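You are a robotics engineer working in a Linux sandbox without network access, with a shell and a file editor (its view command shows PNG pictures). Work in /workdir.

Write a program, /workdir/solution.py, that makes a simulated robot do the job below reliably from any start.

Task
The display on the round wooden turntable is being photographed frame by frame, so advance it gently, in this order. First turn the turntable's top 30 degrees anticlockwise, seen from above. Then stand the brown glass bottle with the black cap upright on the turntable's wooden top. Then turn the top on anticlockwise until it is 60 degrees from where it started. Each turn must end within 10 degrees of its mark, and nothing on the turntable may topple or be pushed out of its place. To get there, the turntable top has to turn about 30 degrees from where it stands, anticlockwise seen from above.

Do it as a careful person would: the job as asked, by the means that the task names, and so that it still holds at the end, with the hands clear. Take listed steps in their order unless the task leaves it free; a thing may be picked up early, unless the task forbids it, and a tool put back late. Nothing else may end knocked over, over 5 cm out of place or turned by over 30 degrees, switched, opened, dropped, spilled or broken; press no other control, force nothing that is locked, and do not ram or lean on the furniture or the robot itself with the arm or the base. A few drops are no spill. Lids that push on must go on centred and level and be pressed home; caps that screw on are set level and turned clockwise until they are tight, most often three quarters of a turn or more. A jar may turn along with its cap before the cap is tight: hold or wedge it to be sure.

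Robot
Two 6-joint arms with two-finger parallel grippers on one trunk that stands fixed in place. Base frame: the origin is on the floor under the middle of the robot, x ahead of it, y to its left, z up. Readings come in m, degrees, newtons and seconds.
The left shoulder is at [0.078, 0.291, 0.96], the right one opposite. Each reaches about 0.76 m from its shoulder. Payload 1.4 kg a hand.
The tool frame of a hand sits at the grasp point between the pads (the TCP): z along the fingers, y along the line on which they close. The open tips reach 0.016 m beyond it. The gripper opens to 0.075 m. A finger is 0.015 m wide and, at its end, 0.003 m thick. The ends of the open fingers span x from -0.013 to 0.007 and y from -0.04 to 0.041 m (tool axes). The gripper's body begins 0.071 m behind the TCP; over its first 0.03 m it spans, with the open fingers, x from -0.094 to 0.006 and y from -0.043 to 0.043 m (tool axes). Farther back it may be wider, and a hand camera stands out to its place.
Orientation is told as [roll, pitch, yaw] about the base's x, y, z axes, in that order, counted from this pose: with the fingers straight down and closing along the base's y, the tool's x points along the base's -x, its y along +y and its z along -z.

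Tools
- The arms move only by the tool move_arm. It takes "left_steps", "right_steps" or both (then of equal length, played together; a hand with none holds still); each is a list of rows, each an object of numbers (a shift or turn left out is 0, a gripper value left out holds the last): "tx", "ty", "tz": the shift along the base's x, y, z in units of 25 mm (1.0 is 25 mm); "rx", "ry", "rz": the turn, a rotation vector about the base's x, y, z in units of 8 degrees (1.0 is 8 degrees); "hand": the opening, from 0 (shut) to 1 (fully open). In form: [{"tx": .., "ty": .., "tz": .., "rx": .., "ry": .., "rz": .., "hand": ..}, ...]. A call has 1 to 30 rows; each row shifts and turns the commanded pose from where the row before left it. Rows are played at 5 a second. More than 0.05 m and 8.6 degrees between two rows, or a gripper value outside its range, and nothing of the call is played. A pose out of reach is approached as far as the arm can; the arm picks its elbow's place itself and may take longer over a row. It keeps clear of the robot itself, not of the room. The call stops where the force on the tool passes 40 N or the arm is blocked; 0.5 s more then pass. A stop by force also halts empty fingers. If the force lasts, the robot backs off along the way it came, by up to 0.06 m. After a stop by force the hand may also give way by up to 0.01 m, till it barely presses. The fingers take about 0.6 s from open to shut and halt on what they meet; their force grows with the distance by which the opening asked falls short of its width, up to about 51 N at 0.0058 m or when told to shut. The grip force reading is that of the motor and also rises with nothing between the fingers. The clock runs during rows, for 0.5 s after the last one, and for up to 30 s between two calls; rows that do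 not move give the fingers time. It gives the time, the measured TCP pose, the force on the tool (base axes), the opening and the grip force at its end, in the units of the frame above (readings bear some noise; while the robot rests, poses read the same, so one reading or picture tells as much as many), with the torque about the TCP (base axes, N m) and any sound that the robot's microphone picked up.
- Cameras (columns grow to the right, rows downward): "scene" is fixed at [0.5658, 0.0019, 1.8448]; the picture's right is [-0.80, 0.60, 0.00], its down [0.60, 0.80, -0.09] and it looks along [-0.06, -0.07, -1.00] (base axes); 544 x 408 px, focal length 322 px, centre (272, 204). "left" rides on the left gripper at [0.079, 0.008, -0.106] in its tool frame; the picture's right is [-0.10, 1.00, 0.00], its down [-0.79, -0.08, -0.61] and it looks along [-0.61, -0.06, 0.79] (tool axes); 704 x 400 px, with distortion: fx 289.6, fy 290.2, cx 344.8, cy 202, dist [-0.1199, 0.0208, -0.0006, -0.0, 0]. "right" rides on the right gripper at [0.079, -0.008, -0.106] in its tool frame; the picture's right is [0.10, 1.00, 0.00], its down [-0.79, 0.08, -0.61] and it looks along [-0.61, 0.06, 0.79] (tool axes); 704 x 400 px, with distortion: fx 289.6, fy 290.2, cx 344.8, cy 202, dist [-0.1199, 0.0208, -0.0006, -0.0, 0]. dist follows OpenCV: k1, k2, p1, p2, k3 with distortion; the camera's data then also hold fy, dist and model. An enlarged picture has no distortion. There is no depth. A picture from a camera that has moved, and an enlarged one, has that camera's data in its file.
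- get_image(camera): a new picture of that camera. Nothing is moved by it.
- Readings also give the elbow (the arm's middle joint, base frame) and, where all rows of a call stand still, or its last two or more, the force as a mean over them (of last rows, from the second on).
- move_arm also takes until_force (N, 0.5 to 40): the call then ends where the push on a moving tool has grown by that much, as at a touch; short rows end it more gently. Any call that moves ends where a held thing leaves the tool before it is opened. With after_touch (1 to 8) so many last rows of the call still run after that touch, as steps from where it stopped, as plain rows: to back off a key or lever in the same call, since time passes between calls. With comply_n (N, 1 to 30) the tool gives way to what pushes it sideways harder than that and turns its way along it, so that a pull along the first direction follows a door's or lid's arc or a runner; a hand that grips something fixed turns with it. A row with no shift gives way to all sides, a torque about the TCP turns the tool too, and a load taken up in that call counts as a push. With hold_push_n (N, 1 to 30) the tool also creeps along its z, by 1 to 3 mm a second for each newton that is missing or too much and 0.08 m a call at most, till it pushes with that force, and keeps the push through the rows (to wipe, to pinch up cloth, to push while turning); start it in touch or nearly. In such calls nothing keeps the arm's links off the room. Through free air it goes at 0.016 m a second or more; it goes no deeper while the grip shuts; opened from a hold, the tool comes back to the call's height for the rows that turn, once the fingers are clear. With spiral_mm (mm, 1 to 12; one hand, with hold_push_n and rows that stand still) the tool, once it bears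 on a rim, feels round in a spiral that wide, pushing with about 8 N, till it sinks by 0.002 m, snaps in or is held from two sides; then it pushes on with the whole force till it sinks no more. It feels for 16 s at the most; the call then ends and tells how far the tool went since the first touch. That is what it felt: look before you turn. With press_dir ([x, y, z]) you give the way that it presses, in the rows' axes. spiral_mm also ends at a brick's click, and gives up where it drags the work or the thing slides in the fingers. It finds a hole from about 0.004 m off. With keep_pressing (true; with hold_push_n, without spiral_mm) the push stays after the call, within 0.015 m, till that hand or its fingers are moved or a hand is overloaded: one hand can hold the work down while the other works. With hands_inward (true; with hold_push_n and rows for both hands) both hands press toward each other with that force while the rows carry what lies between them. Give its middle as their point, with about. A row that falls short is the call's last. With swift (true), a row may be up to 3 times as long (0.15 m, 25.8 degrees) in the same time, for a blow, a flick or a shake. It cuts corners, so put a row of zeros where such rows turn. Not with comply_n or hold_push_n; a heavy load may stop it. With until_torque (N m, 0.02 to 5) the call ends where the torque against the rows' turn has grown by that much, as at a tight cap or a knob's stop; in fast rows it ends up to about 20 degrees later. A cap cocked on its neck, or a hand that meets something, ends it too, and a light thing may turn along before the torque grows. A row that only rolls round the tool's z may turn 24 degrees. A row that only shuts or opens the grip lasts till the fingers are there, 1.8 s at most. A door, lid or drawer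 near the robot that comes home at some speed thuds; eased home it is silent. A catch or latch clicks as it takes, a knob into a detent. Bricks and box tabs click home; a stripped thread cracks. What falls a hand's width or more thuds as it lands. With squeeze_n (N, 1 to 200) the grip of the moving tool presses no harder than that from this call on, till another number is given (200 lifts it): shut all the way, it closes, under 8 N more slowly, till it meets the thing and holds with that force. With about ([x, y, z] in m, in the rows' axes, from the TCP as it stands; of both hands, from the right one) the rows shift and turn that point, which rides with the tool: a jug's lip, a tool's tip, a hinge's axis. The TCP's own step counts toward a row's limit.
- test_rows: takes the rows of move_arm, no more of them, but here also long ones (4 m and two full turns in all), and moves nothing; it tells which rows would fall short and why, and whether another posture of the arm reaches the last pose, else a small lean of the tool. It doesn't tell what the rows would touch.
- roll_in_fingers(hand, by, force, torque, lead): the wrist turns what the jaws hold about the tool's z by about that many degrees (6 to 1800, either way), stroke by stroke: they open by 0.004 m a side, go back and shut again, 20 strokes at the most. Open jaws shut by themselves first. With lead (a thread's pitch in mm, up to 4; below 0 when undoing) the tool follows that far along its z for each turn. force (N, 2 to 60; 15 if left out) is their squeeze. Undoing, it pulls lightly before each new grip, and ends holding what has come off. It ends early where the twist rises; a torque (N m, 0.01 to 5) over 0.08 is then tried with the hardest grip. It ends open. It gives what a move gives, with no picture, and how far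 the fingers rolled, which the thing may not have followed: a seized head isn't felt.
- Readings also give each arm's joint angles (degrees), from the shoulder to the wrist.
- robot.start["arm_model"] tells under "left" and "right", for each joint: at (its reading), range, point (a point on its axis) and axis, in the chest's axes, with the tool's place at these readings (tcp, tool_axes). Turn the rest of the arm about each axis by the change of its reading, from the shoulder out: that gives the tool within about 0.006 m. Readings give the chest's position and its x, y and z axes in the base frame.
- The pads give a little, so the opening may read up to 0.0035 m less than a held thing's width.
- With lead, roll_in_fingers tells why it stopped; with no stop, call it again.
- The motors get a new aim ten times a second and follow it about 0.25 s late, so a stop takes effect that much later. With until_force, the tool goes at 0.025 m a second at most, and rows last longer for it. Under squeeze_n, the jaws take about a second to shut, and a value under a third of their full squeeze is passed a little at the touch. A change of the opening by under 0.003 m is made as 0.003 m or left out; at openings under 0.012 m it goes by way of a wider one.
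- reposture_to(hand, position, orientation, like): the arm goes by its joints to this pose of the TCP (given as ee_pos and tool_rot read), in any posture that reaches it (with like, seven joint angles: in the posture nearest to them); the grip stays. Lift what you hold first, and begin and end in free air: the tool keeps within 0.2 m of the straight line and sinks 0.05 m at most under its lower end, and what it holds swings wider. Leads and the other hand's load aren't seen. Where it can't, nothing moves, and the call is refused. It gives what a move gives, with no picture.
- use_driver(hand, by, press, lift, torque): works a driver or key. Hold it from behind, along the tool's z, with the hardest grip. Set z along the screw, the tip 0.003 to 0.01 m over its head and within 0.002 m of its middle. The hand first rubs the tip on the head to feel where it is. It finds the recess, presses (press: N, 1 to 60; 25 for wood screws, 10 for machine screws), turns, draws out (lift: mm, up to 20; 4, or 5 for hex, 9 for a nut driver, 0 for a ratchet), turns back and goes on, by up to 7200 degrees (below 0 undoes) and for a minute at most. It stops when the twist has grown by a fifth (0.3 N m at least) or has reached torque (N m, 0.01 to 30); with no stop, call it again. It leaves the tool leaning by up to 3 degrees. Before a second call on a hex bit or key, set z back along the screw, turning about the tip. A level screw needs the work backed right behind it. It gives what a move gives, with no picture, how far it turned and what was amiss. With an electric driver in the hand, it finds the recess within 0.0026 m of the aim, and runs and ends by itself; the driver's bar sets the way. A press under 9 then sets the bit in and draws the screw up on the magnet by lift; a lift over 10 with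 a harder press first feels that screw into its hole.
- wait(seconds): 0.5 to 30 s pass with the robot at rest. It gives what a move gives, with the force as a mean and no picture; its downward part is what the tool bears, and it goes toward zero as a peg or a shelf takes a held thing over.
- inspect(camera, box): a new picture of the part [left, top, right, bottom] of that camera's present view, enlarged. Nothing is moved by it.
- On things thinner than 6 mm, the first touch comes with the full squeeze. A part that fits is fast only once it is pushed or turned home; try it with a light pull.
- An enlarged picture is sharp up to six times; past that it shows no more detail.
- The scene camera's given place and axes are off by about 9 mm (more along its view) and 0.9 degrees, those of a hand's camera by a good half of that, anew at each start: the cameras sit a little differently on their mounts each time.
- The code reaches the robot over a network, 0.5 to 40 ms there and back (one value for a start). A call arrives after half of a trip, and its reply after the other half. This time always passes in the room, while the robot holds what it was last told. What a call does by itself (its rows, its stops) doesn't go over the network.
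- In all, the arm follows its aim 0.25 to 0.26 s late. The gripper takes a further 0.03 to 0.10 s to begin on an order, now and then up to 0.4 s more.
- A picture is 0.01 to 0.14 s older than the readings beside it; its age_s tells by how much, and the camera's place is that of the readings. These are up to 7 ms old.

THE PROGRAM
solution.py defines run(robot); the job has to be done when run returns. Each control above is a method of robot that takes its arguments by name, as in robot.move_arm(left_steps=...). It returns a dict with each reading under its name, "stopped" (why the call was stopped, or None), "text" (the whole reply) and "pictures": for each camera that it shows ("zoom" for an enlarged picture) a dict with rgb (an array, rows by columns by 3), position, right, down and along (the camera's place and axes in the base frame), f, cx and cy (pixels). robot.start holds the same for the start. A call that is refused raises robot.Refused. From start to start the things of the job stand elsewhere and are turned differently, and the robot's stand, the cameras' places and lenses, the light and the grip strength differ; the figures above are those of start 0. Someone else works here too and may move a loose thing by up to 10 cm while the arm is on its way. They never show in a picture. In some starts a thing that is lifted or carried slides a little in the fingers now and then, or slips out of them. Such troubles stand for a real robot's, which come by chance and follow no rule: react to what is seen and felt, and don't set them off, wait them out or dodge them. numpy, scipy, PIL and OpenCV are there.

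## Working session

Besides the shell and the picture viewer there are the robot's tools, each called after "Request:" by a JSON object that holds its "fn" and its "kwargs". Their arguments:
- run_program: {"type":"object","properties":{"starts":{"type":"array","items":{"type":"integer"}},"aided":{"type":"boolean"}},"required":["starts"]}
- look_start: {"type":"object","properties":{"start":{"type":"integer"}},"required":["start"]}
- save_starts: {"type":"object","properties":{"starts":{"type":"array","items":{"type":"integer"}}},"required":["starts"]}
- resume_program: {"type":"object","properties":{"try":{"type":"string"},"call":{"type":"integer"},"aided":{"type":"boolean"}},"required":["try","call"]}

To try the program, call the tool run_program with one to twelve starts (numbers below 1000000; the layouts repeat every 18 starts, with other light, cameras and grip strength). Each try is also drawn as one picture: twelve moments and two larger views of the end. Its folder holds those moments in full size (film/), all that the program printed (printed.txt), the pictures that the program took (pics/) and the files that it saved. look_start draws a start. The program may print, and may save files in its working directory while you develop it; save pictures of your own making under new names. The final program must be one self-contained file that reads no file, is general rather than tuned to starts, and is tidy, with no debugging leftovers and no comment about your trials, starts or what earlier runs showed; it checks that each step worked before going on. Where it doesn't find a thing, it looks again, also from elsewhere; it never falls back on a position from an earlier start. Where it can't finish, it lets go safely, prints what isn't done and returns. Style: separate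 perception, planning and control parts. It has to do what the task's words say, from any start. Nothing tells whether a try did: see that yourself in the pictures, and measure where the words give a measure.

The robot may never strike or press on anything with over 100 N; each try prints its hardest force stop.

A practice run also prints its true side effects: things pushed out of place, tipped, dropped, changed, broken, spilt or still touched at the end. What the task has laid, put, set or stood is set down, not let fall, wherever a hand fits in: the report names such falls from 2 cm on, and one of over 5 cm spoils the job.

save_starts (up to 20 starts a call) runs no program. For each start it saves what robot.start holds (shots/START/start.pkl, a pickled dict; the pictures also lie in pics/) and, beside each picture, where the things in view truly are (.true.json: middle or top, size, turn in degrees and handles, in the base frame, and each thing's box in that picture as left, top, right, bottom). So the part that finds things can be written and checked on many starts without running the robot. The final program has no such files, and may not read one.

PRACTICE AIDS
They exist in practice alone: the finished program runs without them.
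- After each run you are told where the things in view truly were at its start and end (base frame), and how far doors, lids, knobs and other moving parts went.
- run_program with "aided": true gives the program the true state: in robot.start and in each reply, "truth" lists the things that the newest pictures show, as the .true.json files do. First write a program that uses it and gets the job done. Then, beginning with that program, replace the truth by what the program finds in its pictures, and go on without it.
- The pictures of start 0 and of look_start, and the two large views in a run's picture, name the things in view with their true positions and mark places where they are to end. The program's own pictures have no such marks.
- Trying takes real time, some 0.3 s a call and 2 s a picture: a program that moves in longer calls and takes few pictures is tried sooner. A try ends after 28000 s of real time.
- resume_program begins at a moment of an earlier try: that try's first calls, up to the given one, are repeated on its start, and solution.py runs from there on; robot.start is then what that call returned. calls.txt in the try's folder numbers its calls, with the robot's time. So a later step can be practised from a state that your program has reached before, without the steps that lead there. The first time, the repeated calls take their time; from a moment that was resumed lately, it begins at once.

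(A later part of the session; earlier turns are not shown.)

```bash
cd /workdir; cat dev/p_see2.py
```

```text
def ring_mean(image, cell, inner, outer):
    """Mean of a map over a ring round each cell; cells with NaN are left out."""
    radius = flat_norm(square_grid(outer, cell))
    ring = ((radius >= inner) & (radius <= outer)).astype(np.float32)
    total, count = (cv2.filter2D(part.astype(np.float32), -1, ring, borderType=cv2.BORDER_CONSTANT)
                    for part in (np.nan_to_num(image), np.isfinite(image)))
    return np.where(count > 0.3 * ring.sum(), total / np.maximum(count, 1), np.nan)


def peaks(scores, cell, spacing, count):
    """Indices of the highest local maxima of a map."""
    scores = np.nan_to_num(scores, nan=-9.0)
    found = np.argwhere((scores == ndimage.maximum_filter(scores, int(spacing / cell))) & (scores > 0))
    return sorted(map(tuple, found), key=lambda index: -scores[index])[:count]


def disc_candidates(view):
    """Places that look like an even, pale wooden ring round a dark stand, each with its score."""
    cell = 0.008
    grid = square_grid(0.8, cell) + [0.5, 0.0, TOP_Z]
    seen = view.at(grid)
    yellow, light = seen[..., YELLOW], np.minimum(seen[..., LIGHT], 5.2)

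    def unevenness(image):
        return np.sqrt(np.abs(ring_mean(image ** 2, cell, 0.145, 0.18) - ring_mean(image, cell, 0.145, 0.18) ** 2))

    contrast = ring_mean(light, cell, 0.135, 0.18) - ring_mean(light, cell, 0.0, 0.07)
    pale = np.clip(yellow, -0.1, 0.25)
    wooden = ring_mean(pale, cell, 0.15, 0.185) - ring_mean(pale, cell, 0.2, 0.22)
    scores = np.minimum(contrast, 0.8) - unevenness(light) - 4 * unevenness(yellow) + 5 * wooden
    return [Sighting(grid[index], score=scores[index]) for index in peaks(scores * (contrast > 0.3) - 0.3, cell, 0.15, 3)]


def bottle_candidates(view, centre):
    """Feet of what looks like brown glass on or near the turntable, best first."""
    cell, shoulder = 0.004, 0.07
    grid = square_grid(0.6, cell)
    feet = centre + grid - (TOP_Z - TABLE_Z) * (flat_norm(grid) > DISC_RADIUS)[..., None] * UP
    seen = view.at(feet + shoulder * UP)
    brown = np.clip(seen[..., RED], -0.03, 0.25) - 0.1 * np.clip(seen[..., LIGHT], 3.9, 5.0)
    scores = ring_mean(brown, cell, 0.0, 0.024) - ring_mean(brown, cell, 0.036, 0.05) - 0.02
    return [feet[index] for index in peaks(scores * (flat_norm(grid) > 0.115), cell, 0.06, 4)]


def disk(radius):
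    return (flat_norm(square_grid(radius, 1.0)) <= radius).astype(np.uint8)


def covered_wood(view, centre):
    """Where the camera sees something else than the top's wood: dark things and colourless ones."""
    cell = 0.002
    grid = square_grid(0.23, cell)
    seen, out = view.at(centre + grid), flat_norm(grid)
    wood = np.nanpercentile(seen[(out > 0.15) & (out < 0.18)], 30, axis=0)
    cloth = np.nanmedian(seen[(out > 0.205) & (out < 0.23)], axis=0)
    other = (seen[..., LIGHT] < wood[LIGHT] - 0.6) | (seen[..., YELLOW] < 0.45 * wood[YELLOW] + 0.55 * cloth[YELLOW])
    other = np.where(np.isnan(seen[..., LIGHT]), out < 0.135, other) & (out < DISC_RADIUS - 0.008)
    return GapMap(ndimage.binary_opening(ndimage.binary_closing(other, disk(2)), disk(3)), cell)


def display_map(view, centre):
    """Where things stand on the top: the places over which the wood is covered at every height."""
    cell = 0.002
    grid = square_grid(0.3, cell)
    covered, camera = covered_wood(view, centre), view.position - centre
    behind = [camera + (grid + height * UP - camera) * camera[2] / (camera[2] - height) for height in (0.006, 0.06)]
    return GapMap((np.max([covered.at(points) for points in behind], axis=0) < 0.002) | (flat_norm(grid) < 0.08), cell)


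def clutter_map(view, centre):
    """Where the coloured mats of the work places lie round the turntable."""
    cell = 0.01
    grid = square_grid(0.7, cell)
    seen, out = view.at(centre + grid - (TOP_Z - TABLE_Z) * UP), flat_norm(grid)
    cloth = np.nanmedian(seen[(out > 0.21) & (out < 0.24)], axis=0)
    coloured = (seen[..., YELLOW] > cloth[YELLOW] + 0.1) & (seen[..., LIGHT] > cloth[LIGHT] - 0.9) & (out > 0.215)
    mats = cv2.morphologyEx(coloured.astype(np.uint8), cv2.MORPH_CLOSE, disk(2))
    marked = np.zeros_like(mats)
    for contour in cv2.findContours(mats, cv2.RETR_EXTERNAL, cv2.CHAIN_APPROX_SIMPLE)[0]:
        if cv2.contourArea(contour) * cell ** 2 > 0.006:
            cv2.fillPoly(marked, [contour], 1)
    return GapMap(ndimage.binary_closing(marked, disk(9)) | (marked > 0), cell)


def wood_grain(view, centre):
    """The top's pattern, unrolled: rows are radii and columns half degrees. Zero where it is covered."""
    ring = np.arange(0.115, 0.183, 0.002)[:, None, None] * level(np.arange(0.0, 360, 0.5))
    seen = view.at(centre + ring)
    weight = np.isfinite(seen[..., LIGHT]) * (covered_wood(view, centre).at(ring) > 0.01) * 1.0
    tone = weight * np.nan_to_num(2 * seen[..., YELLOW] - seen[..., LIGHT])

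    def smooth(columns):
        total, count = (ndimage.gaussian_filter1d(part, columns, axis=1, mode="wrap") for part in (tone, weight))
        return total / np.maximum(count, 1e-6)

    return weight * np.tanh((smooth(1.5) - smooth(12.0)) / 0.04)


def turn_between(before, after):
    """Degrees by which the grain has turned anticlockwise, and how well the patterns then agree."""
    def overlap(a, b):
        return np.fft.irfft(np.fft.rfft(a).conj() * np.fft.rfft(b)).sum(0)

    energy = overlap(before ** 2, after != 0) * overlap(before != 0, after ** 2)
    agreement = overlap(before, after) / np.sqrt(np.maximum(energy, 0.05 * energy.max()) + 1e-9)
    turns = wrap(np.arange(0.0, 360, 0.5))
    best = np.argmax(agreement * (np.abs(turns - 30) < 85))
    return turns[best], agreement[best]


def best_of(sightings, least):
    return max((body for body in sightings if body.score > least), key=lambda body: body.score, default=None)


class Overhead:
    """The fixed camera. It tells places from the middle of the top, which cancels its mounting error."""

    def __init__(self, robot):
        self.robot = robot
        self.whole = self.disc = self.first_grain = None

    def close_up(self, point, half):
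        size = self.whole.size
        span = min(half / self.whole.pixel_size(point), size[1] / 2) * size / size[1]
        middle = np.clip(self.whole.pixels(point), span, size - span)
        box = np.r_[middle - span, middle + span].round().astype(int).tolist()
        return View(self.robot.inspect(camera="scene", box=box)["pictures"]["zoom"])

    def fit_disc(self, guess):
        view = self.close_up(guess.foot, 0.24)
        return fit_outline(view, DISC, guess, (0.015, 0.015, 0.015), searches=2), view

    def find_disc(self):
        """The top and a close-up of it, or None."""
        if self.disc is not None:
            disc, view = self.fit_disc(self.disc)
            return (disc, view) if disc.score > DISC_SEEN else None
        fits = [(guess.score, *self.fit_disc(guess)) for guess in disc_candidates(self.whole)]
        likeness, disc, view = max(fits, key=lambda fit: fit[0] + fit[1].score, default=(0.0, None, None))
        return (disc, view) if disc and likeness + disc.score > 1.15 else None

    def find_bottle(self, views):
        rough = [fit_outline(view, BOTTLE, Sighting(foot), (0.012, 0.012, 0.0))
                 for view in views for foot in bottle_candidates(view, self.disc.foot)]
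        for guess in sorted(rough, key=lambda body: -body.score)[:3]:
            bottle = fit_outline(self.close_up(guess.point(0.05), 0.1), BOTTLE, guess, (0.006, 0.006, 0.0))
            if bottle.score > 0.36:
                return bottle.foot - self.disc.foot
        return None

    def survey(self):
        """The world as it stands now, or None where the top or its turn can't be made out."""
        self.whole = View(self.robot.get_image(camera="scene")["pictures"]["scene"])
        found = self.find_disc()
        if found is None:
            return None
        self.disc, view = found
        foot = self.disc.foot
        grain = wood_grain(view, foot)
        if self.first_grain is None:
            self.first_grain = grain
        turned, agreement = turn_between(self.first_grain, grain)
        if agreement < GRAIN_SEEN:
            return None
        return World(np.r_[foot[:2], TOP_Z], turned, display_map(view, foot), clutter_map(self.whole, foot),
                     self.find_bottle([view, self.whole]))


def disc_from_hand(view, tcp, centre):
    """The top's middle, and the turn about the TCP that levels what this hand's camera sees; or None.

    The camera tells the distance well and the bearing no better than the fixed camera, so these are averaged.
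    """
    disc = fit_outline(view, DISC, Sighting(centre), (0.018, 0.018, 0.010), (4.0, 4.0, 0.0), tcp, searches=4)
    if disc.score < DISC_SEEN:
        return None
    levelling = Rotation.align_vectors([UP], [disc.axes[:, 2]])[0].as_matrix()
    seen = levelling @ (disc.foot - tcp)
    return tcp + spin(seen, 0.5 * wrap(bearing(centre - tcp) - bearing(seen))), levelling


def bottle_from_hand(view, guess, doubt, lean=3.0):
    """The bottle near the guess, which may be off by doubt (m) and lean (degrees); or None."""
    shift = (doubt, doubt, min(doubt, 0.012))
    return best_of([fit_outline(view, BOTTLE, guess, shift, (lean, lean, 0.0), guess.point(0.05), searches=3)],
                   BOTTLE_SEEN)
```

```bash
cd /workdir; cat dev/p_plan.py
```

```text
# ======================================================================================
# Planning
# ======================================================================================

PRESS_RADIUS = 0.167      # where the fingertips bear on the top
SPOT_RADIUS = 0.147       # where the bottle is stood
TIP_DROP = 0.017          # height of the TCP over a surface that the tips touch
GRIP_HEIGHT = 0.052       # height of the TCP over the bottle's foot
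PAD_MIDDLE = np.array([-0.003, 0.0, -0.008])    # tool frame: the bottle's axis is to pass through here
APPROACH = 0.115          # length of the straight way in to a grasp
GATE_RADIUS = 0.240       # where the bottle rises from the table's height to the top's
CARRY_GAP = 0.019         # air under the carried bottle
OPEN_WIDTH = 0.075
PARK_REACH, PARK_Z, PARK_TILT = 0.22, 1.03, 15.0
TRAVEL_Z, TRAVEL_REACH = 0.98, 0.52
BENCH = (0.170, 0.450, 0.845)   # the robot's own bench: front x, half width, top z


class ArmModel:
    """Kinematics of one arm, built from the robot's own description of it."""

    JOINTS = [0, 1, 3, 4, 5, 6]
    MARGIN = np.array([[5, 5], [5, 5], [30, 4], [3, 3], [8, 8], [8, 8]], float)
    STIFFNESS = np.array([80.0, 80.0, 80.0, 10.0, 10.0, 10.0])    # N m / rad
    SEED = np.array([0.0, 30.0, 90.0, 35.0, 90.0, 0.0])

    def __init__(self, start, side):
        model = start["arm_model"][side]
        chest, origin = np.array(start["chest axes"]).T, np.array(start["chest position"])
        self.at = np.array(model["at"])[self.JOINTS]
        self.limits = np.array(model["range"])[self.JOINTS] + self.MARGIN * [1, -1]
        self.points = np.array(model["point"])[self.JOINTS] @ chest.T + origin
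        self.directions = np.array(model["axis"])[self.JOINTS] @ chest.T
        self.directions /= np.linalg.norm(self.directions, axis=1, keepdims=True)
        self.tcp = chest @ model["tcp"] + origin
        self.axes = axes_from_reading(start[side + "_tool_rot"])
        self.base = self.points[0] * [1, 1, 0]

    def forward(self, angles):
        turn, shift = np.tile(np.eye(3), (len(angles), 1, 1)), np.zeros((len(angles), 3))
        points, directions = [], []
        for point, direction, change in zip(self.points, self.directions, np.radians(angles - self.at).T):
            points.append(turn @ point + shift)
            directions.append(turn @ direction)
            turn = turn @ Rotation.from_rotvec(change[:, None] * direction).as_matrix()
            shift = points[-1] - turn @ point
        return turn @ self.tcp + shift, turn @ self.axes, np.stack(points, 1), np.stack(directions, 1)

    def give(self, reading, force):
        """Shift and turn by which the aim must lead the soft arm for the tool to exert this force."""
        tcp, _, points, directions = self.forward(np.array(reading)[None, self.JOINTS])
        levers = np.cross(directions[0], tcp - points[0])
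        bends = levers @ force / self.STIFFNESS
        return bends @ levers, Rotation.from_rotvec(bends @ directions[0]).as_matrix()

    def solve(self, places, axes):
        """Joint angles for each pose, and whether the pose is well within reach."""
        angles = np.tile(self.SEED, (len(places), 1))
        angles[:, 0] = np.sign(self.directions[0, 2]) * bearing(places - self.base)
        for _ in range(22):
            tcp, now, points, directions = self.forward(angles)
            twist = 0.5 * np.cross(now, axes, axis=1).sum(2)
            error = np.concatenate([places - tcp, 0.2 * twist], axis=1)
            jacobian = np.concatenate([np.cross(directions, tcp[:, None] - points), 0.2 * directions], axis=2)
            normal = jacobian @ jacobian.transpose(0, 2, 1) + 2e-4 * np.eye(6)
            step = np.degrees(np.linalg.solve(normal, jacobian @ error[..., None])[..., 0])
            step /= np.maximum(1.0, np.abs(step).max(1, keepdims=True) / 25.0)
            angles = np.clip(angles + step, self.limits[:, 0], self.limits[:, 1])
        facing = (now * axes).sum((1, 2)) > 2.9
        return angles, facing & (np.linalg.norm(error, axis=1) < 0.0015)

    def strain(self, places, axes):
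        """Cost of each pose: infinite out of reach, and rising as the arm straightens or twists."""
        cost = np.full(len(places), np.inf)
        near = np.flatnonzero(flat_norm(places - self.base) < 0.74)
        if len(near):
            angles, reached = self.solve(places[near], axes[near])
            effort = (np.maximum(0, 65 - angles[:, 2]) / 35) ** 2 + ((angles[:, 4] - 90) / 50) ** 2
            cost[near[reached]] = (effort + (angles[:, 5] / 110) ** 2)[reached]
        return cost


def hand_shape(width):
    """Balls (x, y, z, radius in the tool frame) that outline the fingers, and the rest of the hand."""
    sections = [(0.016, -0.013, 0.003), (0.002, -0.021, 0.007), (-0.013, -0.030, 0.012),
                (-0.025, -0.042, 0.017), (-0.035, -0.056, 0.021), (-0.047, -0.094, 0.027),
                (-0.065, -0.094, 0.031)]
    fingers = [(x, sign * (width / 2 + y), z, 0.0)
               for z, back, thickness in sections for x in np.linspace(back, 0.007, 2 if z > -0.02 else 4)
               for y in (0.0, thickness) for sign in (-1, 1)]
    body = [(x, y, -0.086, 0.015) for x in (-0.080, -0.044, -0.008) for y in (-0.030, 0.0, 0.030)]
    wrist = [(-0.044, 0.0, z, 0.034) for z in (-0.12, -0.16, -0.20)] + [(-0.105, 0.0, -0.166, 0.042)]
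    camera = [(0.079, 0.0, -0.106, 0.024), (0.055, 0.0, -0.112, 0.012), (0.025, 0.0, -0.118, 0.012)]
    return np.array(fingers), np.array(body + wrist + camera)


def column_gap(across, over):
    """Distance to an upright column, from the gaps to its side and to its top."""
    return np.where((across > 0) & (over > 0), np.hypot(across, over), np.maximum(across, over))


@dataclass
class World:
    """What stands where. The bottle and the maps are told from the middle of the turntable's top."""

    centre: np.ndarray
    turned: float                # degrees since the start
    display: GapMap              # distance to the things that stand on the top
    clutter: GapMap              # distance to the work places around the turntable
    bottle: np.ndarray = None    # its foot

    def bottle_rides(self):
        return self.bottle is not None and flat_norm(self.bottle) < DISC_RADIUS

    def clearance(self, places, axes, width, turned=0.0, with_bottle=True):
        """Least gap between the hand and all solid things, and its depth in the work places."""
        fingers, rest = hand_shape(width)
        balls = np.vstack([fingers, rest])
        points = places[:, None] + balls[:, :3] @ axes.transpose(0, 2, 1)
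        local = points - self.centre
        riding = spin(local, -turned)
        out, height = flat_norm(local), local[..., 2]
        gaps = [column_gap(self.display.at(riding), height - DISPLAY_HEIGHT)]
        gaps += [column_gap(out - radius, height - top) for radius, top in STAND_TIERS]
        if with_bottle and self.bottle is not None:
            offset = (riding if self.bottle_rides() else local) - self.bottle
            gaps.append(column_gap(flat_norm(offset) - BOTTLE_RADIUS, offset[..., 2] - BOTTLE_HEIGHT))
        beside_bench = np.maximum(points[..., 0] - BENCH[0], np.abs(points[..., 1]) - BENCH[1])
        gaps.append(column_gap(beside_bench, points[..., 2] - BENCH[2]) + 0.012)
        below = np.minimum(column_gap(out - DISC_RADIUS, height), height + TOP_Z - TABLE_Z)
        below[:, :len(fingers)] = np.inf
        gap = (np.min(gaps + [below], axis=0) - balls[:, 3]).min(1)
        trespass = np.clip(-column_gap(self.clutter.at(local), height - 0.11) + balls[:, 3], 0, None).max(1)
        return gap, trespass

    def risk(self, *pose, **how):
        """Cost of each pose: infinite at a touch, and falling as the gaps grow."""
        gap, trespass = self.clearance(*pose, **how)
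        return np.where(gap > 0.006, 12.0 * np.exp(-gap / 0.012), np.inf) + trespass / 0.03


@dataclass
class Stroke:
    """A drag of the fingertips along the top's edge."""

    side: str
    start: float
    sweep: float
    heading: float
    tilt: float
    cost: float

    def view(self, centre, share):
        """The pose over this share of the drag, from which the hand camera sees the top."""
        place = viewing_place(press_place(centre, self.start + share * self.sweep), self.heading)
        return place, tool_axes(self.heading, self.tilt)

    def key_poses(self, world):
        presses = [(press_place(world.centre, self.start + share * self.sweep) - 0.02 * UP,
                    tool_axes(self.heading, self.tilt)) for share in (0.0, 0.5, 1.0)]
        return [self.view(world.centre, 0.5), self.view(world.centre, 0.0), *presses, self.view(world.centre, 1.0)]


@dataclass
class Transfer:
    """A grasp of the bottle and the way to stand it on the top."""

    side: str
    tilt: float
    grasp_heading: float
    place_heading: float
    spot: np.ndarray
    cost: float

    def way_to_gate(self, centre, grasp, height):
        """Poses round the turntable at this height, from over the grasp to the rim beside the spot."""
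        first = np.array([bearing(grasp - centre), flat_norm(grasp - centre), self.grasp_heading])
        change = np.array([wrap(bearing(self.spot) - first[0]), GATE_RADIUS - first[1],
                           wrap(self.place_heading - self.grasp_heading)])
        return [(centre * [1, 1, 0] + reach * level(angle) + height * UP, tool_axes(heading, self.tilt))
                for angle, reach, heading in first + np.linspace(0, 1, 5)[:, None] * change]

    def key_poses(self, world):
        """The way of the transfer, with some play round the grasp for what the hand's camera will correct."""
        axes, last_axes = tool_axes(self.grasp_heading, self.tilt), tool_axes(self.place_heading, self.tilt)
        grasp = grasp_place(world.centre + world.bottle, axes)
        play = [(grasp + 0.022 * level(angle) - 0.012 * UP, axes) for angle in (0.0, 90.0, 180.0, 270.0)]
        return [(grasp - APPROACH * axes[:, 2], axes), *play,
                *self.way_to_gate(world.centre, grasp, grasp[2] + CARRY_GAP),
                (grasp_place(world.centre + self.spot, last_axes) - 0.015 * UP, last_axes)]


def swing(base, start, goal):
    """Poses that carry a hand round its shoulder from one pose to another."""
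    def polar(place, axes):
        azimuth, heading = bearing(place - base), bearing(axes[:, 1]) - 90.0
        tilt = np.degrees(np.arcsin(axes[:, 2] @ level(heading)))
        return np.array([azimuth, flat_norm(place - base), place[2], wrap(heading - azimuth), tilt])

    first, last = polar(*start), polar(*goal)
    count = int(np.ceil(max((np.abs(last - first) / [6.5, 0.03, 0.03, 6.5, 6.5]).max(), 1)))
    return [(base + reach * level(azimuth) + z * UP, tool_axes(azimuth + slew, tilt))
            for azimuth, reach, z, slew, tilt in np.linspace(first, last, count + 1)[1:]]


def tucked(base, azimuth):
    return base + PARK_REACH * level(azimuth) + PARK_Z * UP, tool_axes(azimuth, PARK_TILT)


def overhead_of(base, place, axes):
    """A pose above all that stands on the table, as near to this one as the arm reaches there."""
    out = place - base
    return base + min(flat_norm(out), TRAVEL_REACH) * level(bearing(out)) + max(TRAVEL_Z, place[2]) * UP, axes


def way_to(base, parked, goal):
    """Poses from the parked hand round to the goal's bearing, out, and down to the goal."""
    turned = tucked(base, bearing(goal[0] - base))
    return swing(base, parked, turned) + swing(base, turned, overhead_of(base, *goal)) + [goal]


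def way_home(base, start, azimuth):
    """Poses up, in, and round to the parking place at this bearing."""
    risen, drawn_in = overhead_of(base, *start), tucked(base, bearing(start[0] - base))
    return [risen] + swing(base, risen, drawn_in) + swing(base, drawn_in, tucked(base, azimuth))


def combinations(*choices):
    return [a.ravel() for a in np.meshgrid(*choices, indexing="ij")]


def press_place(centre, angle):
    return centre + PRESS_RADIUS * level(angle) + TIP_DROP * UP


def viewing_place(place, heading):
    """A place behind and over another, from which the hand camera sees it well."""
    return place - 0.10 * level(heading) + 0.105 * UP


def grasp_place(foot, axes):
    return foot + GRIP_HEIGHT * UP - (axes @ PAD_MIDDLE) * [1, 1, 0]


def plan_strokes(world, arms, sweep):
    """Ways to turn the top by sweep degrees with one drag, best first."""
    strokes = []
    for side, arm in arms.items():
        start, tilt, slew = combinations(np.arange(0.0, 360, 5), [20.0, 25, 30, 35], [-40.0, -20, 0, 20, 40])
        middle = press_place(world.centre, start + sweep / 2)
        heading = bearing(middle - arm.base) + slew
        axes = tool_axes(heading, tilt)
        askew = wrap(heading - bearing(world.centre - middle))
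        cost = np.where(flat_norm(middle - arm.base) < 0.70, ((tilt - 32) / 25) ** 2 + (askew / 80) ** 2, np.inf)
        for part in (0.0, 1.0, 0.5):
            keep = np.isfinite(cost)
            place = press_place(world.centre, start[keep] + part * sweep)
            view = viewing_place(place, heading[keep])
            risks = [world.risk(place + share * (view - place), axes[keep], 0.0, part * sweep)
                     for share in (0.0, 0.3, 1.0)]
            cost[keep] += (np.max(risks, axis=0) + arm.strain(place, axes[keep])) / 3
        strokes += [Stroke(side, start[i], sweep, heading[i], tilt[i], cost[i])
                    for i in np.flatnonzero(np.isfinite(cost))]
    return sorted(strokes, key=lambda stroke: stroke.cost)


def free_spots(world):
    """Places on the top with room for the bottle, and the room that each leaves."""
    spots = SPOT_RADIUS * level(np.arange(0.0, 360, 3))
    room = world.display.at(spots) - BOTTLE_RADIUS
    return spots[room > 0.012], room[room > 0.012]


def plan_places(world, arm, tilt):
    """Cost, spot and heading of the best way to stand a bottle that is held at this tilt."""
    spots, room = free_spots(world)
    index, slew = combinations(np.arange(len(spots)), np.arange(-90.0, 91, 15))
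    foot = world.centre + spots[index]
    heading = bearing(foot - arm.base) + slew
    axes = tool_axes(heading, tilt)
    place = grasp_place(foot, axes)
    cost = 25.0 * np.exp(-room[index] / 0.012) + arm.strain(place, axes)
    cost += (wrap(heading - bearing(-spots[index])) / 70) ** 2 + flat_norm(spots[index] - world.bottle) / 0.06
    keep = np.isfinite(cost)
    if not keep.any():
        return np.inf, None, None
    place, axes, outward = place[keep], axes[keep], level(bearing(spots[index[keep]]))
    ways = [place, place - 0.05 * axes[:, :, 2], place + 0.05 * outward + CARRY_GAP * UP,
            place + (GATE_RADIUS - SPOT_RADIUS) * outward + (CARRY_GAP + TABLE_Z - TOP_Z) * UP]
    cost[keep] += np.max([world.risk(way, axes, OPEN_WIDTH, with_bottle=False) for way in ways], axis=0)
    best = cost.argmin()
    return cost[best], spots[index[best]], heading[best]


def plan_transfers(world, arms):
    """Ways to take the standing bottle and stand it on the top, best first."""
    transfers = []
    foot = world.centre + world.bottle
    for side, arm in arms.items():
        for tilt in (0.0, 10.0, 20.0, 30.0, 38.0, 45.0):
            heading = bearing(foot - arm.base) + np.arange(-105.0, 106, 15)
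            axes = tool_axes(heading, tilt)
            place = grasp_place(foot, axes)
            ways = [place, place - APPROACH * axes[:, :, 2]]
            cost = np.max([arm.strain(way, axes) + world.risk(way, axes, OPEN_WIDTH, with_bottle=False)
                           for way in ways], axis=0)
            if not np.isfinite(cost).any():
                continue
            place_cost, spot, place_heading = plan_places(world, arm, tilt)
            if np.isfinite(place_cost):
                cost += place_cost + (wrap(heading - place_heading) / 90) ** 2
                transfers += [Transfer(side, tilt, heading[i], place_heading, spot, cost[i])
                              for i in np.flatnonzero(np.isfinite(cost))]
    return sorted(transfers, key=lambda transfer: transfer.cost)



def righting_tilt(first_hold, hold):
    """The change of the hand's tilt that stands a bottle upright after it has swivelled between the pads."""
    first, now = (np.degrees(np.arctan2(body.axes[0, 2], -body.axes[2, 2])) for body in (first_hold, hold))
    return first - now if abs(first - now) > 5.0 else 0.0
```

```bash
cd /workdir; cat dev/p_ctl.py dev/p_job.py
```

```text
# ======================================================================================
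# Control
# ======================================================================================

ROW_SHIFT, ROW_TURN, ROWS_PER_CALL, ROWS_PER_SECOND = 0.025, 8.0, 30, 5
FAST, SLOW, CREEP = 0.16, 0.06, 0.025    # m/s
DRAG_FORCE, SET_FORCE = 7.0, 3.0         # N


class Hand:
    """One arm. It keeps the pose it was told (its aim) beside the pose it reads; a pose is (place, axes)."""

    def __init__(self, robot, side):
        self.robot, self.side = robot, side
        self.model = ArmModel(robot.start, side)
        self.reading = robot.start
        self.aim, self.aim_axes = self.place, self.axes
        self.aim_known = True

    @property
    def place(self):
        return np.array(self.reading[self.side + "_ee_pos"])

    @property
    def axes(self):
        return axes_from_reading(self.reading[self.side + "_tool_rot"])

    @property
    def width(self):
        return self.reading[self.side + "_gripper_width"]

    @property
    def joints(self):
        return self.reading[self.side + "_joint angles"]

    def grips_something(self):
        return 0.012 < self.width < OPEN_WIDTH - 0.012

    def look(self):
        self.reading = {**self.reading, **self.robot.get_image(camera=self.side)}
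        return View(self.reading["pictures"][self.side])

    def rows(self, poses, step, turn_step):
        rows, place, axes = [], self.aim, self.aim_axes
        for next_place, next_axes in poses:
            shift = next_place - place
            turn = Rotation.from_matrix(next_axes @ axes.T).as_rotvec(degrees=True)
            count = int(np.ceil(max(np.linalg.norm(shift) / step, np.linalg.norm(turn) / turn_step, 1e-6)))
            values = np.r_[shift / ROW_SHIFT, turn / ROW_TURN] / count
            rows += [dict(zip(("tx", "ty", "tz", "rx", "ry", "rz"), values.tolist())) for _ in range(count)]
            place, axes = next_place, next_axes
        return rows

    def reaches(self, poses):
        """Whether the robot finds that it can go to the first of these poses and on through the others."""
        way = way_to(self.model.base, (self.aim, self.aim_axes), poses[0])[-2::-4][::-1]
        rows = self.rows(way + poses, np.inf, np.inf)
        return "fall short" not in self.robot.test_rows(**{self.side + "_steps": rows})["text"]

    def play(self, rows, strict=True):
        for first in range(0, len(rows), ROWS_PER_CALL):
            self.reading = self.robot.move_arm(**{self.side + "_steps": rows[first:first + ROWS_PER_CALL]})
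            fell_short = "out of reach" in self.reading["text"]
            self.aim_known = self.aim_known and not fell_short
            if self.reading["stopped"] or (strict and fell_short):
                self.aim, self.aim_axes = self.place, self.axes
                raise Trouble(f"the {self.side} arm was stopped: {self.reading['stopped'] or 'out of reach'}")

    def follow(self, poses, speed, opening=None, strict=True):
        rows = self.rows(poses, speed / ROWS_PER_SECOND, 7.0)
        if opening is not None:
            rows[0]["hand"] = opening
        self.aim, self.aim_axes = poses[-1]
        self.play(rows, strict)

    def shift(self, by, speed, strict=True):
        self.follow([(self.aim + by, self.aim_axes)], speed, strict=strict)

    def settle(self, target, weights=(1.0, 1.0, 1.0)):
        """Move the aim until the soft arm rests at the target."""
        for _ in range(4):
            miss = (target - self.place) * weights
            if np.linalg.norm(miss) < 0.0025:
                return
            if np.linalg.norm((self.aim + miss - self.place) * weights) > 0.06:
                raise Trouble(f"the {self.side} hand is held back")
            self.shift(miss, CREEP)

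    def go(self, target, weights=(1.0, 1.0, 1.0)):
        self.shift((target - self.place) * weights, SLOW)
        self.settle(target, weights)

    def travel(self, goal, opening):
        self.follow(way_to(self.model.base, (self.aim, self.aim_axes), goal), FAST, opening)

    def park(self, outward):
        """Draw the hand in and swing it aside, out of the fixed camera's view of the work."""
        way = way_home(self.model.base, (self.aim, self.aim_axes), outward * np.sign(self.model.base[1]))
        if np.linalg.norm(way[-1][0] - self.aim) > 0.002:
            self.follow(way, FAST, strict=False)
        if not self.aim_known:
            orientation = Rotation.from_matrix(self.aim_axes @ FINGERS_DOWN).as_euler("xyz", degrees=True)
            self.reading = self.robot.reposture_to(hand=self.side, position=self.aim.tolist(),
                                                   orientation=orientation.tolist(), like=list(self.joints))
            self.aim_known = True

    def leaning(self, place, axes, force):
        """The aim that makes the hand, resting at this pose, push straight down with this force."""
        shift, turn = self.model.give(self.joints, -force * UP)
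        return place + shift, turn @ axes

    def bear_down(self, target, axes, force, depth=0.022):
        """Sink onto what is expected to bear the hand at the target. Tells whether something did."""
        self.shift((target[2] - 0.005 - self.aim[2]) * UP, CREEP, strict=False)
        if self.place[2] > target[2] + 0.003:
            self.shift(max(target[2] - self.place[2], -0.012) * UP, CREEP, strict=False)
        while self.place[2] > target[2] - depth:
            height = self.place[2]
            self.follow([self.leaning(np.r_[target[:2], height], axes, force)], CREEP, strict=False)
            if height - self.place[2] < 0.002:
                return True
        return False

    def relax(self, axes):
        self.follow([(self.place, axes)], CREEP, strict=False)

    def shut(self):
        self.play([{"hand": 0.0}, {}])

    def open(self):
        openings = np.linspace(self.width / OPEN_WIDTH, 1.0, 5)
        self.play([{"hand": opening} for opening in openings.tolist()], strict=False)

    def back_off(self):
        if self.place[2] < TRAVEL_Z - 0.06:
            self.follow([(self.place - 0.07 * self.axes[:, 2] + 0.025 * UP, self.aim_axes)], SLOW, strict=False)


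class Job:
    """The steps of the job. Each one is checked from above, and tried again where it hasn't worked."""

    def __init__(self, robot):
        self.hands = {side: Hand(robot, side) for side in ("left", "right")}
        self.arms = {side: hand.model for side, hand in self.hands.items()}
        self.overhead = Overhead(robot)
        self.world = None

    def survey(self):
        """Take stock with the hands out of the way; where something is missing, with them elsewhere."""
        world = None
        for outward in (60.0, 85.0, 25.0):
            for hand in self.hands.values():
                hand.park(outward)
            world = self.overhead.survey() or world
            if world and world.bottle is not None:
                break
        if world is None:
            raise Trouble("the turntable's top can't be made out")
        self.world = world

    def attempt(self, step, plans):
        """Carry out the best plan that the arm can reach, clear away whatever came of it, and take stock."""
        plan = next((plan for plan in plans[:60] if self.hands[plan.side].reaches(plan.key_poses(self.world))), None)
        if plan is None:
            raise Trouble("there is no free way within reach")
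        try:
            step(self.hands[plan.side], plan)
        except Trouble as trouble:
            print("This step is begun anew:", trouble)
            self.let_go(self.hands[plan.side])
        self.survey()

    def let_go(self, hand):
        """Set down whatever the fingers still have hold of, and draw back."""
        for _ in range(3):
            with suppress(Trouble):
                if hand.grips_something():
                    self.set_down_here(hand)
                hand.back_off()
                return

    def set_down_here(self, hand):
        axes, out = hand.aim_axes, hand.place - self.world.centre
        if abs(flat_norm(out) - DISC_RADIUS - 0.005) < 0.027:
            hand.shift((GATE_RADIUS - flat_norm(out)) * level(bearing(out)), SLOW, strict=False)
        hand.bear_down(hand.place, axes, SET_FORCE, depth=hand.place[2] - TABLE_Z - 0.025)
        hand.relax(axes)
        hand.open()

    def locate_disc(self, hand):
        found = disc_from_hand(hand.look(), hand.place, self.world.centre)
        if found is None:
            hand.shift(0.02 * level(bearing(hand.place - self.world.centre)) + 0.015 * UP, SLOW)
            found = disc_from_hand(hand.look(), hand.place, self.world.centre)
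        if found is None:
            raise Trouble("the hand's camera doesn't find the top")
        return found

    def turn_to(self, mark):
        for _ in range(5):
            if abs(mark - self.world.turned) <= MARK_AIM:
                break
            self.attempt(self.drag, plan_strokes(self.world, self.arms, mark - self.world.turned))
        if abs(mark - self.world.turned) > MARK_LIMIT:
            raise Trouble(f"the top stands at {self.world.turned:.0f} degrees")

    def drag(self, hand, stroke):
        """Bear on the top's free edge with the shut fingertips and lead it round."""
        hand.travel(stroke.view(self.world.centre, 0.5), opening=0.0)
        centre, _ = self.locate_disc(hand)
        axes, first = hand.aim_axes, press_place(centre, stroke.start)
        hand.follow([stroke.view(centre, 0.0), (first + 0.03 * UP, axes)], SLOW)
        hand.settle(first, weights=(1, 1, 0))
        if not hand.bear_down(first, axes, DRAG_FORCE):
            raise Trouble("the fingertips didn't meet the top")
        start = bearing(hand.place - centre)
        shares = 0.5 - 0.5 * np.cos(np.linspace(0, np.pi, 21)[1:])
        hand.follow([(hand.aim + PRESS_RADIUS * (level(start + share * stroke.sweep) - level(start)), hand.aim_axes)
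                     for share in shares], FAST, strict=False)
        for _ in range(2):
            short = stroke.sweep - wrap(bearing(hand.place - centre) - start)
            if 1.0 < abs(short) < 12.0:
                hand.shift(np.radians(short) * PRESS_RADIUS * level(start + stroke.sweep + 90), CREEP, strict=False)
        hand.relax(axes)
        hand.follow([hand.leaning(hand.place, axes, -4.0)], CREEP)
        hand.follow([stroke.view(centre, 1.0)], SLOW)

    def stand_bottle(self):
        for _ in range(8):
            if self.world.bottle is None:
                raise Trouble("the bottle can't be found standing")
            if self.world.bottle_rides():
                return
            self.turn_to(FIRST_MARK)
            self.attempt(self.transfer, plan_transfers(self.world, self.arms))
        if not self.world.bottle_rides():
            raise Trouble("the bottle wouldn't be carried over")

    def transfer(self, hand, plan):
        first_hold = self.take_bottle(hand, plan)
        self.set_bottle(hand, plan, first_hold, self.carry_bottle(hand, plan, first_hold))

    def take_bottle(self, hand, plan):
        """Close in on the bottle by the hand's camera and grip it. Gives its pose in the tool frame."""
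        hand.travel(plan.key_poses(self.world)[0], opening=1.0)
        axes, bottle = hand.aim_axes, Sighting(self.world.centre + self.world.bottle)
        for doubt, back in ((0.02, 0.06), (0.008, 0.0), (0.006, 0.0)):
            bottle = bottle_from_hand(hand.look(), bottle, doubt)
            if bottle is None:
                raise Trouble("the bottle isn't where it was")
            hand.go(grasp_place(bottle.point(GRIP_HEIGHT) - GRIP_HEIGHT * UP, axes) - back * axes[:, 2])
        hand.shut()
        return self.held_bottle(hand, bottle.seen_from(hand.place, hand.axes))

    def held_bottle(self, hand, last_hold):
        """The bottle's present pose in the tool frame."""
        view = hand.look()
        if abs(hand.width - 2 * BOTTLE_RADIUS) > 0.006:
            raise Trouble("the bottle's body isn't between the fingers")
        bottle = bottle_from_hand(view, last_hold.carried_by(hand.place, hand.axes), 0.008, lean=5.0)
        if bottle is None:
            raise Trouble("the bottle doesn't sit in the fingers as it did")
        return bottle.seen_from(hand.place, hand.axes)

    def carry_bottle(self, hand, plan, hold):
        """Carry the bottle low over the table to the rim beside its spot, and raise it to the top's height."""
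        height, below = hand.place[2] + CARRY_GAP, (hand.axes @ hold.foot)[2]
        hand.go(np.r_[hand.place[:2], height], weights=(0, 0, 1))
        hand.follow(plan.way_to_gate(self.world.centre, hand.aim, hand.aim[2]), SLOW)
        hold = self.held_bottle(hand, hold)
        height += TOP_Z - TABLE_Z + below - (hand.axes @ hold.foot)[2]
        hand.go(np.r_[hand.place[:2], height], weights=(0, 0, 1))
        return hold

    def set_bottle(self, hand, plan, first_hold, hold):
        """Bring the bottle over its spot, lower it until the top bears it, and leave it there."""
        centre, levelling = self.locate_disc(hand)
        hold = self.held_bottle(hand, hold)
        for _ in range(3):
            axes = tool_axes(plan.place_heading, plan.tilt + righting_tilt(first_hold, hold))
            if not np.allclose(axes, hand.aim_axes):
                hand.follow([(hand.aim, axes)], SLOW)
            target = centre + plan.spot - levelling @ hand.axes @ hold.foot
            if hand.place[2] < target[2] + 0.6 * CARRY_GAP:
                hand.go(target + CARRY_GAP * UP, weights=(0, 0, 1))
            hand.go(target, weights=(1, 1, 0))
            earlier, hold = hold, self.held_bottle(hand, hold)
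            if np.linalg.norm(hold.foot - earlier.foot) < 0.006:
                break
        if not hand.bear_down(target, axes, SET_FORCE):
            raise Trouble("the bottle didn't meet the top")
        hand.relax(axes)
        hand.open()
        hand.back_off()

    def withdraw(self):
        for hand in self.hands.values():
            self.let_go(hand)
            with suppress(Trouble):
                hand.park(60.0)


def run(robot):
    job = Job(robot)
    steps = [(f"turning the top to {FIRST_MARK:.0f} degrees", lambda: job.turn_to(FIRST_MARK)),
             ("standing the bottle on the top", job.stand_bottle),
             (f"turning the top to {SECOND_MARK:.0f} degrees", lambda: job.turn_to(SECOND_MARK))]
    try:
        job.survey()
        while steps:
            steps[0][1]()
            steps.pop(0)
        print(f"Done: the top stands at {job.world.turned:.1f} degrees with the bottle on it.")
    except (Trouble, robot.Refused) as trouble:
        with suppress(robot.Refused):
            job.withdraw()
        print(f"Not done: {'; '.join(name for name, _ in steps)} ({trouble}).")
```

```bash
cd /workdir; cat dev/p_dbg.py; cat dev/res.sh dev/p_res.py dev/lib.py dev/v.py; cat dev/t2.py dev/t7.py
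```

```text
import pickle, sys
_run, _fit, _View = run, fit_outline, View
LOG, STATE, TRACE = [], {}, False
def _mm(v): return str(np.round(np.array(v) * 1000).astype(int).tolist()).replace(' ', '')
class View(_View):
    def __init__(self, picture):
        super().__init__(picture)
        self.entry = dict(pic=picture, state=dict(STATE), fits=[], where=[f.f_code.co_name for f in (sys._getframe(i) for i in (1, 2, 3))])
        LOG.append(self.entry)
def fit_outline(view, shape, guess, *a, **k):
    b = _fit(view, shape, guess, *a, **k)
    view.entry['fits'].append(dict(disc=shape is DISC, guess=(guess.foot, guess.axes), args=a, kw=k, foot=b.foot, axes=b.axes, score=b.score))
    return b
class Spy:
    def __init__(self, robot): self.robot = robot; self.start = robot.start; self.Refused = robot.Refused; self.note(robot.start); self.n = 0
    def note(self, r):
        for t in r.get('truth') or []:
            if t['name'] in ('turntable top', 'lemon fragrance bottle'): STATE[t['name'].split()[-1]] = t
        for k, v in r.items():
            if k.split('_')[-1] in ('pos', 'rot', 'width') or k == 't': STATE[k] = v
    def __getattr__(self, name):
        def call(**kw):
            r = getattr(self.robot, name)(**kw); self.note(r); self.n += 1; STATE['call'] = self.n
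            for line in r['text'].split('\n'):
                if name == 'move_arm' and line.strip() and not line.startswith(('t:', 'left_', 'right_', 'chest ', 'right joints allow', 'left joints allow')): print('  c%d' % self.n, line[:150])
            if TRACE and name == 'move_arm':
                side = 'left' if 'left_steps' in kw else 'right'
                if r[side + '_ee_pos'][2] < 0.86:
                    self.note(self.robot.get_image(camera='scene')); self.n += 1
                    p = np.array(r[side + '_ee_pos']) - STATE['top']['centre']
                    with open('trace.txt', 'a') as f: print(self.n, sys._getframe(3).f_code.co_name, sys._getframe(4).f_code.co_name, 'ang %.1f r %.0f z %.0f' % (bearing(p), 1000 * flat_norm(p), 1000 * p[2]), 'now', STATE['top']['now'], r[side + '_tool_rot'], r[side + '_ft_force'], np.round(r[side + '_joint angles']).astype(int).tolist(), file=f)
            return r
        return call
def _wrap(cls, name, say):
    f = getattr(cls, name)
    def g(self, *a, **k):
        r = f(self, *a, **k); print('  c%d' % STATE.get('call', 0), name[:4], *say(self, r, *a)); return r
    setattr(cls, name, g)
def _true_bottle():
    b = STATE.get('bottle'); return b and _mm(np.array(b['centre']) - STATE['top']['centre']) + str(b['tilt'])
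_wrap(Job, 'survey', lambda s, r: (s.world.turned.item(), STATE.get('top', {}).get('now'), None if s.world.bottle is None else _mm(s.world.bottle), _true_bottle()))
_wrap(Hand, 'bear_down', lambda s, r, t, *a: (r, _mm(s.place - t)))
def _announce(name):
    f = getattr(Job, name)
    def g(self, hand, plan):
        print('  ', *[round(float(v), 1) if isinstance(v, float) else round(float(bearing(v))) if k == 'spot' else v for k, v in vars(plan).items()]); f(self, hand, plan)
    setattr(Job, name, g)
_announce('drag'); _announce('transfer')
_held = Job.held_bottle
def _h(self, hand, last):
    r = _held(self, hand, last); a = r.axes[:, 2]
    with open('holds.txt', 'a') as f: print(STATE['call'], hand.width, _mm(r.point(0.052)), '%.1f %.1f %.2f' % (np.degrees(np.arctan2(a[0], -a[2])), np.degrees(a[1]), r.score), _true_bottle(), _mm(hand.place - np.array(STATE['top']['centre'])) if 'top' in STATE else '', file=f)
    return r
Job.held_bottle = _h
def run(robot):
    try: _run(Spy(robot))
    finally: pickle.dump(LOG, open('log.pkl', 'wb'))
#!/bin/sh
cd /workdir; dev/build.sh dbg >/dev/null
python3 - "$1" >> solution.py <<'F'
import pickle,sys,json,numpy as np
s=pickle.load(open(f'/workdir/shots/{sys.argv[1]}/start.pkl','rb'))
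print('START =',json.dumps({k:s[k] for k in('arm_model','chest axes','chest position','left_tool_rot','right_tool_rot')},default=lambda a:np.array(a).tolist()).replace('true','True').replace('false','False').replace('null','None'))
F
echo "STROKES = $2" >> solution.py
cat dev/p_res.py >> solution.py

def run(robot):
    st = pickle.load(open('/workdir/shots/1/start.pkl', 'rb')) if False else None
    spy = Spy(robot)
    hands = {}
    for side in ('left', 'right'):
        h = Hand.__new__(Hand); h.robot, h.side, h.reading = spy, side, robot.start
        h.model = ArmModel(START, side); h.aim, h.aim_axes = h.place, h.axes; hands[side] = h
    job = Job.__new__(Job); job.hands = hands; job.arms = {k: h.model for k, h in hands.items()}; job.overhead = Overhead(spy)
    job.survey()
    for s in STROKES:
        if len(s) == 5: job.attempt(job.drag, [Stroke(*s, 0.0)])
        else: job.attempt(job.transfer, [Transfer(*s[:4], SPOT_RADIUS * level(s[4]), 0.0)])
    print([_mm(h.place - h.aim) for h in hands.values()])
import sys,pickle,json,glob,time,os
sys.path.insert(0,'/workdir/dev')
from show import mosaic,label
exec(''.join(open(f'/workdir/dev/p_{n}.py').read() for n in ['head','see','gap','see2','plan'] if os.path.exists(f'/workdir/dev/p_{n}.py')))
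np.set_printoptions(precision=1,suppress=True,linewidth=170)
def draw(view,shape,body,im=None,col=(255,0,255)):
    im=np.ascontiguousarray(view.rgb[:,:,::-1].astype(np.uint8)) if im is None else im
    for pts,n,_ in outline(view,shape,body):
        for u in view.pixels(body.foot+pts@body.axes.T): cv2.circle(im,tuple((u*8).astype(int)),9,col,-1,cv2.LINE_AA,3)
    return im
from lib import *
# usage: v.py RUN [indices...] ; without indices lists entries
L=pickle.load(open(glob.glob(f'runs/*{sys.argv[1]}/log.pkl')[-1],'rb'))
if len(sys.argv)==2:
    print('; '.join(f"{i} c{e['state'].get('call')} {e['where'][1]} {[round(f['score'],2) for f in e['fits']]}".replace(', ',',') for i,e in enumerate(L)))
else:
    ims=[]
    for i in map(int,sys.argv[2:]):
        e=L[i];v=View(e['pic']);im=np.ascontiguousarray(e['pic']['rgb'][:,:,::-1])
        for f in e['fits']: im=draw(v,DISC if f['disc'] else BOTTLE,Sighting(f['foot'],f['axes']),im)
        ims.append(label(im,f"{i} {[round(f['score'],2) for f in e['fits']]}"))
    mosaic(ims,2 if len(ims)<5 else 3,'pics/a.png',1 if len(ims)<5 else 0.75)
exec(''.join(open(f'dev/p_{n}.py').read() for n in ['head','gap','plan','aid']))
import pickle,json,time
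np.set_printoptions(precision=3,suppress=True,linewidth=150)
for s in range(18):
    d=pickle.load(open(f'shots/{s}/start.pkl','rb'))
    d['truth']=json.load(open(f'shots/{s}/pics/000_scene.true.json'))['things']
    tt=truth(d,'turntable top');b=truth(d,'lemon fragrance bottle')
    arms={k:ArmModel(d,k) for k in ('left','right')}
    t0=time.time()
    w=true_world(tt,b);S=plan_strokes(w,arms,30.)[0]
    def gap(w,S): return min(w.clearance(press_place(w.centre,np.array([S.start+p])),tool_axes([S.heading],S.tilt),0,p)[0][0] for p in (0,15,30))
    def f(w,S): return f'{S.side[0]} a{S.start:.0f} h{S.heading:.0f} t{S.tilt:.0f} c{S.cost:.1f} g{gap(w,S):.3f}'
    o=f(w,S)
    tt=dict(tt,now=185,handles=[w.centre+spin(np.array(tt['handles'][0])-w.centre,30)])
    w=true_world(tt,b);T=plan_transfers(w,arms)[0]
    g=[w.clearance(grasp_place(w.centre+x,np.array([h])),tool_axes([h],T.tilt),0.075,with_bottle=False)[0][0] for x,h in ((w.bottle,T.grasp_heading),(T.spot,T.place_heading))]
    w.bottle=T.spot;S=plan_strokes(w,arms,30.)[0]
    print(s,o,'|',f'{T.side[0]} t{T.tilt:.0f} h{T.grasp_heading:.0f}>{T.place_heading:.0f} at {bearing(T.spot):.0f} {flat_norm(T.spot):.3f} c{T.cost:.1f}',np.array(g),'|',f(w,S),round(time.time()-t0,1))
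from lib import *
rank=[]
for n in range(38):
    st=pickle.load(open(f'shots/{n}/start.pkl','rb'));T={t['name']:t for t in json.load(open(f'shots/{n}/pics/000_scene.true.json'))['things']}
    v=View(st['pictures']['scene']);c=np.array(T['turntable top']['centre']);c[2]=TOP_Z
    C=disc_candidates(v);d=fit_outline(v,DISC,C[0],(0.015,0.015,0.015))
    B=bottle_candidates(v,d.foot);m=np.array(T['lemon fragrance bottle']['centre'])-0.05*UP
    rank.append((len(C),int(flat_norm(C[0].foot-c)<.05),[i for i,b in enumerate(B) if flat_norm(b-d.foot-(m-c))<.03]))
print(rank)
```

```bash
cd /workdir; python3 dev/v.py 017_start12; python3 dev/v.py 017_start12 13 14 15 16; cat runs/017_start12/printed.txt; cat runs/017_start12/holds.txt
```

```text
0 c3 survey [0.97,0.39,0.11,0.37]; 1 c4 close_up [0.51,0.17,0.19,0.1,0.16]; 2 c5 close_up [0.15]; 3 c6 close_up [0.06]; 4 c7 close_up [0.46]; 5 c10 look [0.85]; 6 c21 survey [0.97,0.39,0.11,0.37]; 7 c22 close_up [0.54,0.19,0.19,0.1,0.12]; 8 c23 close_up [0.44]; 9 c26 look [0.69]; 10 c30 look [0.67]; 11 c36 look [0.4]; 12 c43 look [0.35]; 13 c47 look [0.44]; 14 c50 look [0.58]; 15 c51 look [0.44]; 16 c55 look [0.49]; 17 c63 survey [0.78,0.39,0.11,0.36]; 18 c64 close_up [0.61,0.55,0.19,0.1,0.24]; 19 c65 close_up [0.5]; 20 c68 look [0.79]; 21 c81 survey [0.76,0.4,0.11,0.36]; 22 c82 close_up [0.56,0.62,0.19,0.1,0.08]; 23 c83 close_up [0.5]
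  c7 surv 0.0 155.0 [-307,152,-36] [-309,149,23]0
   right 205.0 30.0 12.3 35.0 0.8
  c14 bear True [4,2,3]
  c23 surv 30.0 185.0 [-309,150,-36] [-309,149,23]0
   right 38.0 33.1 9.8 177 8.3
  c58 bear True [10,3,12]
  c65 surv 29.5 184.8 [-126,-6,0] [-126,-5,59]0
   left 120.0 30.5 -6.7 35.0 1.2
  c74 bear True [-1,-2,-5]
  c83 surv 59.0 214.2 [-109,-67,0] [-108,-66,59]0
Done: the top stands at 59.0 degrees with the bottle on it.
43 0.0433 [-1,-3,2] -45.6 -3.4 0.35 [-307,146,24]2 [-300,164,36]
47 0.0431 [0,-3,2] -45.9 -2.3 0.44 [-271,-9,52]2 [-257,0,62]
51 0.0431 [0,-3,1] -45.4 -4.4 0.44 [-273,-11,79]2 [-259,-3,90]
55 0.0431 [1,-3,3] -41.7 -2.8 0.49 [-130,-6,83]2 [-115,1,94]
```

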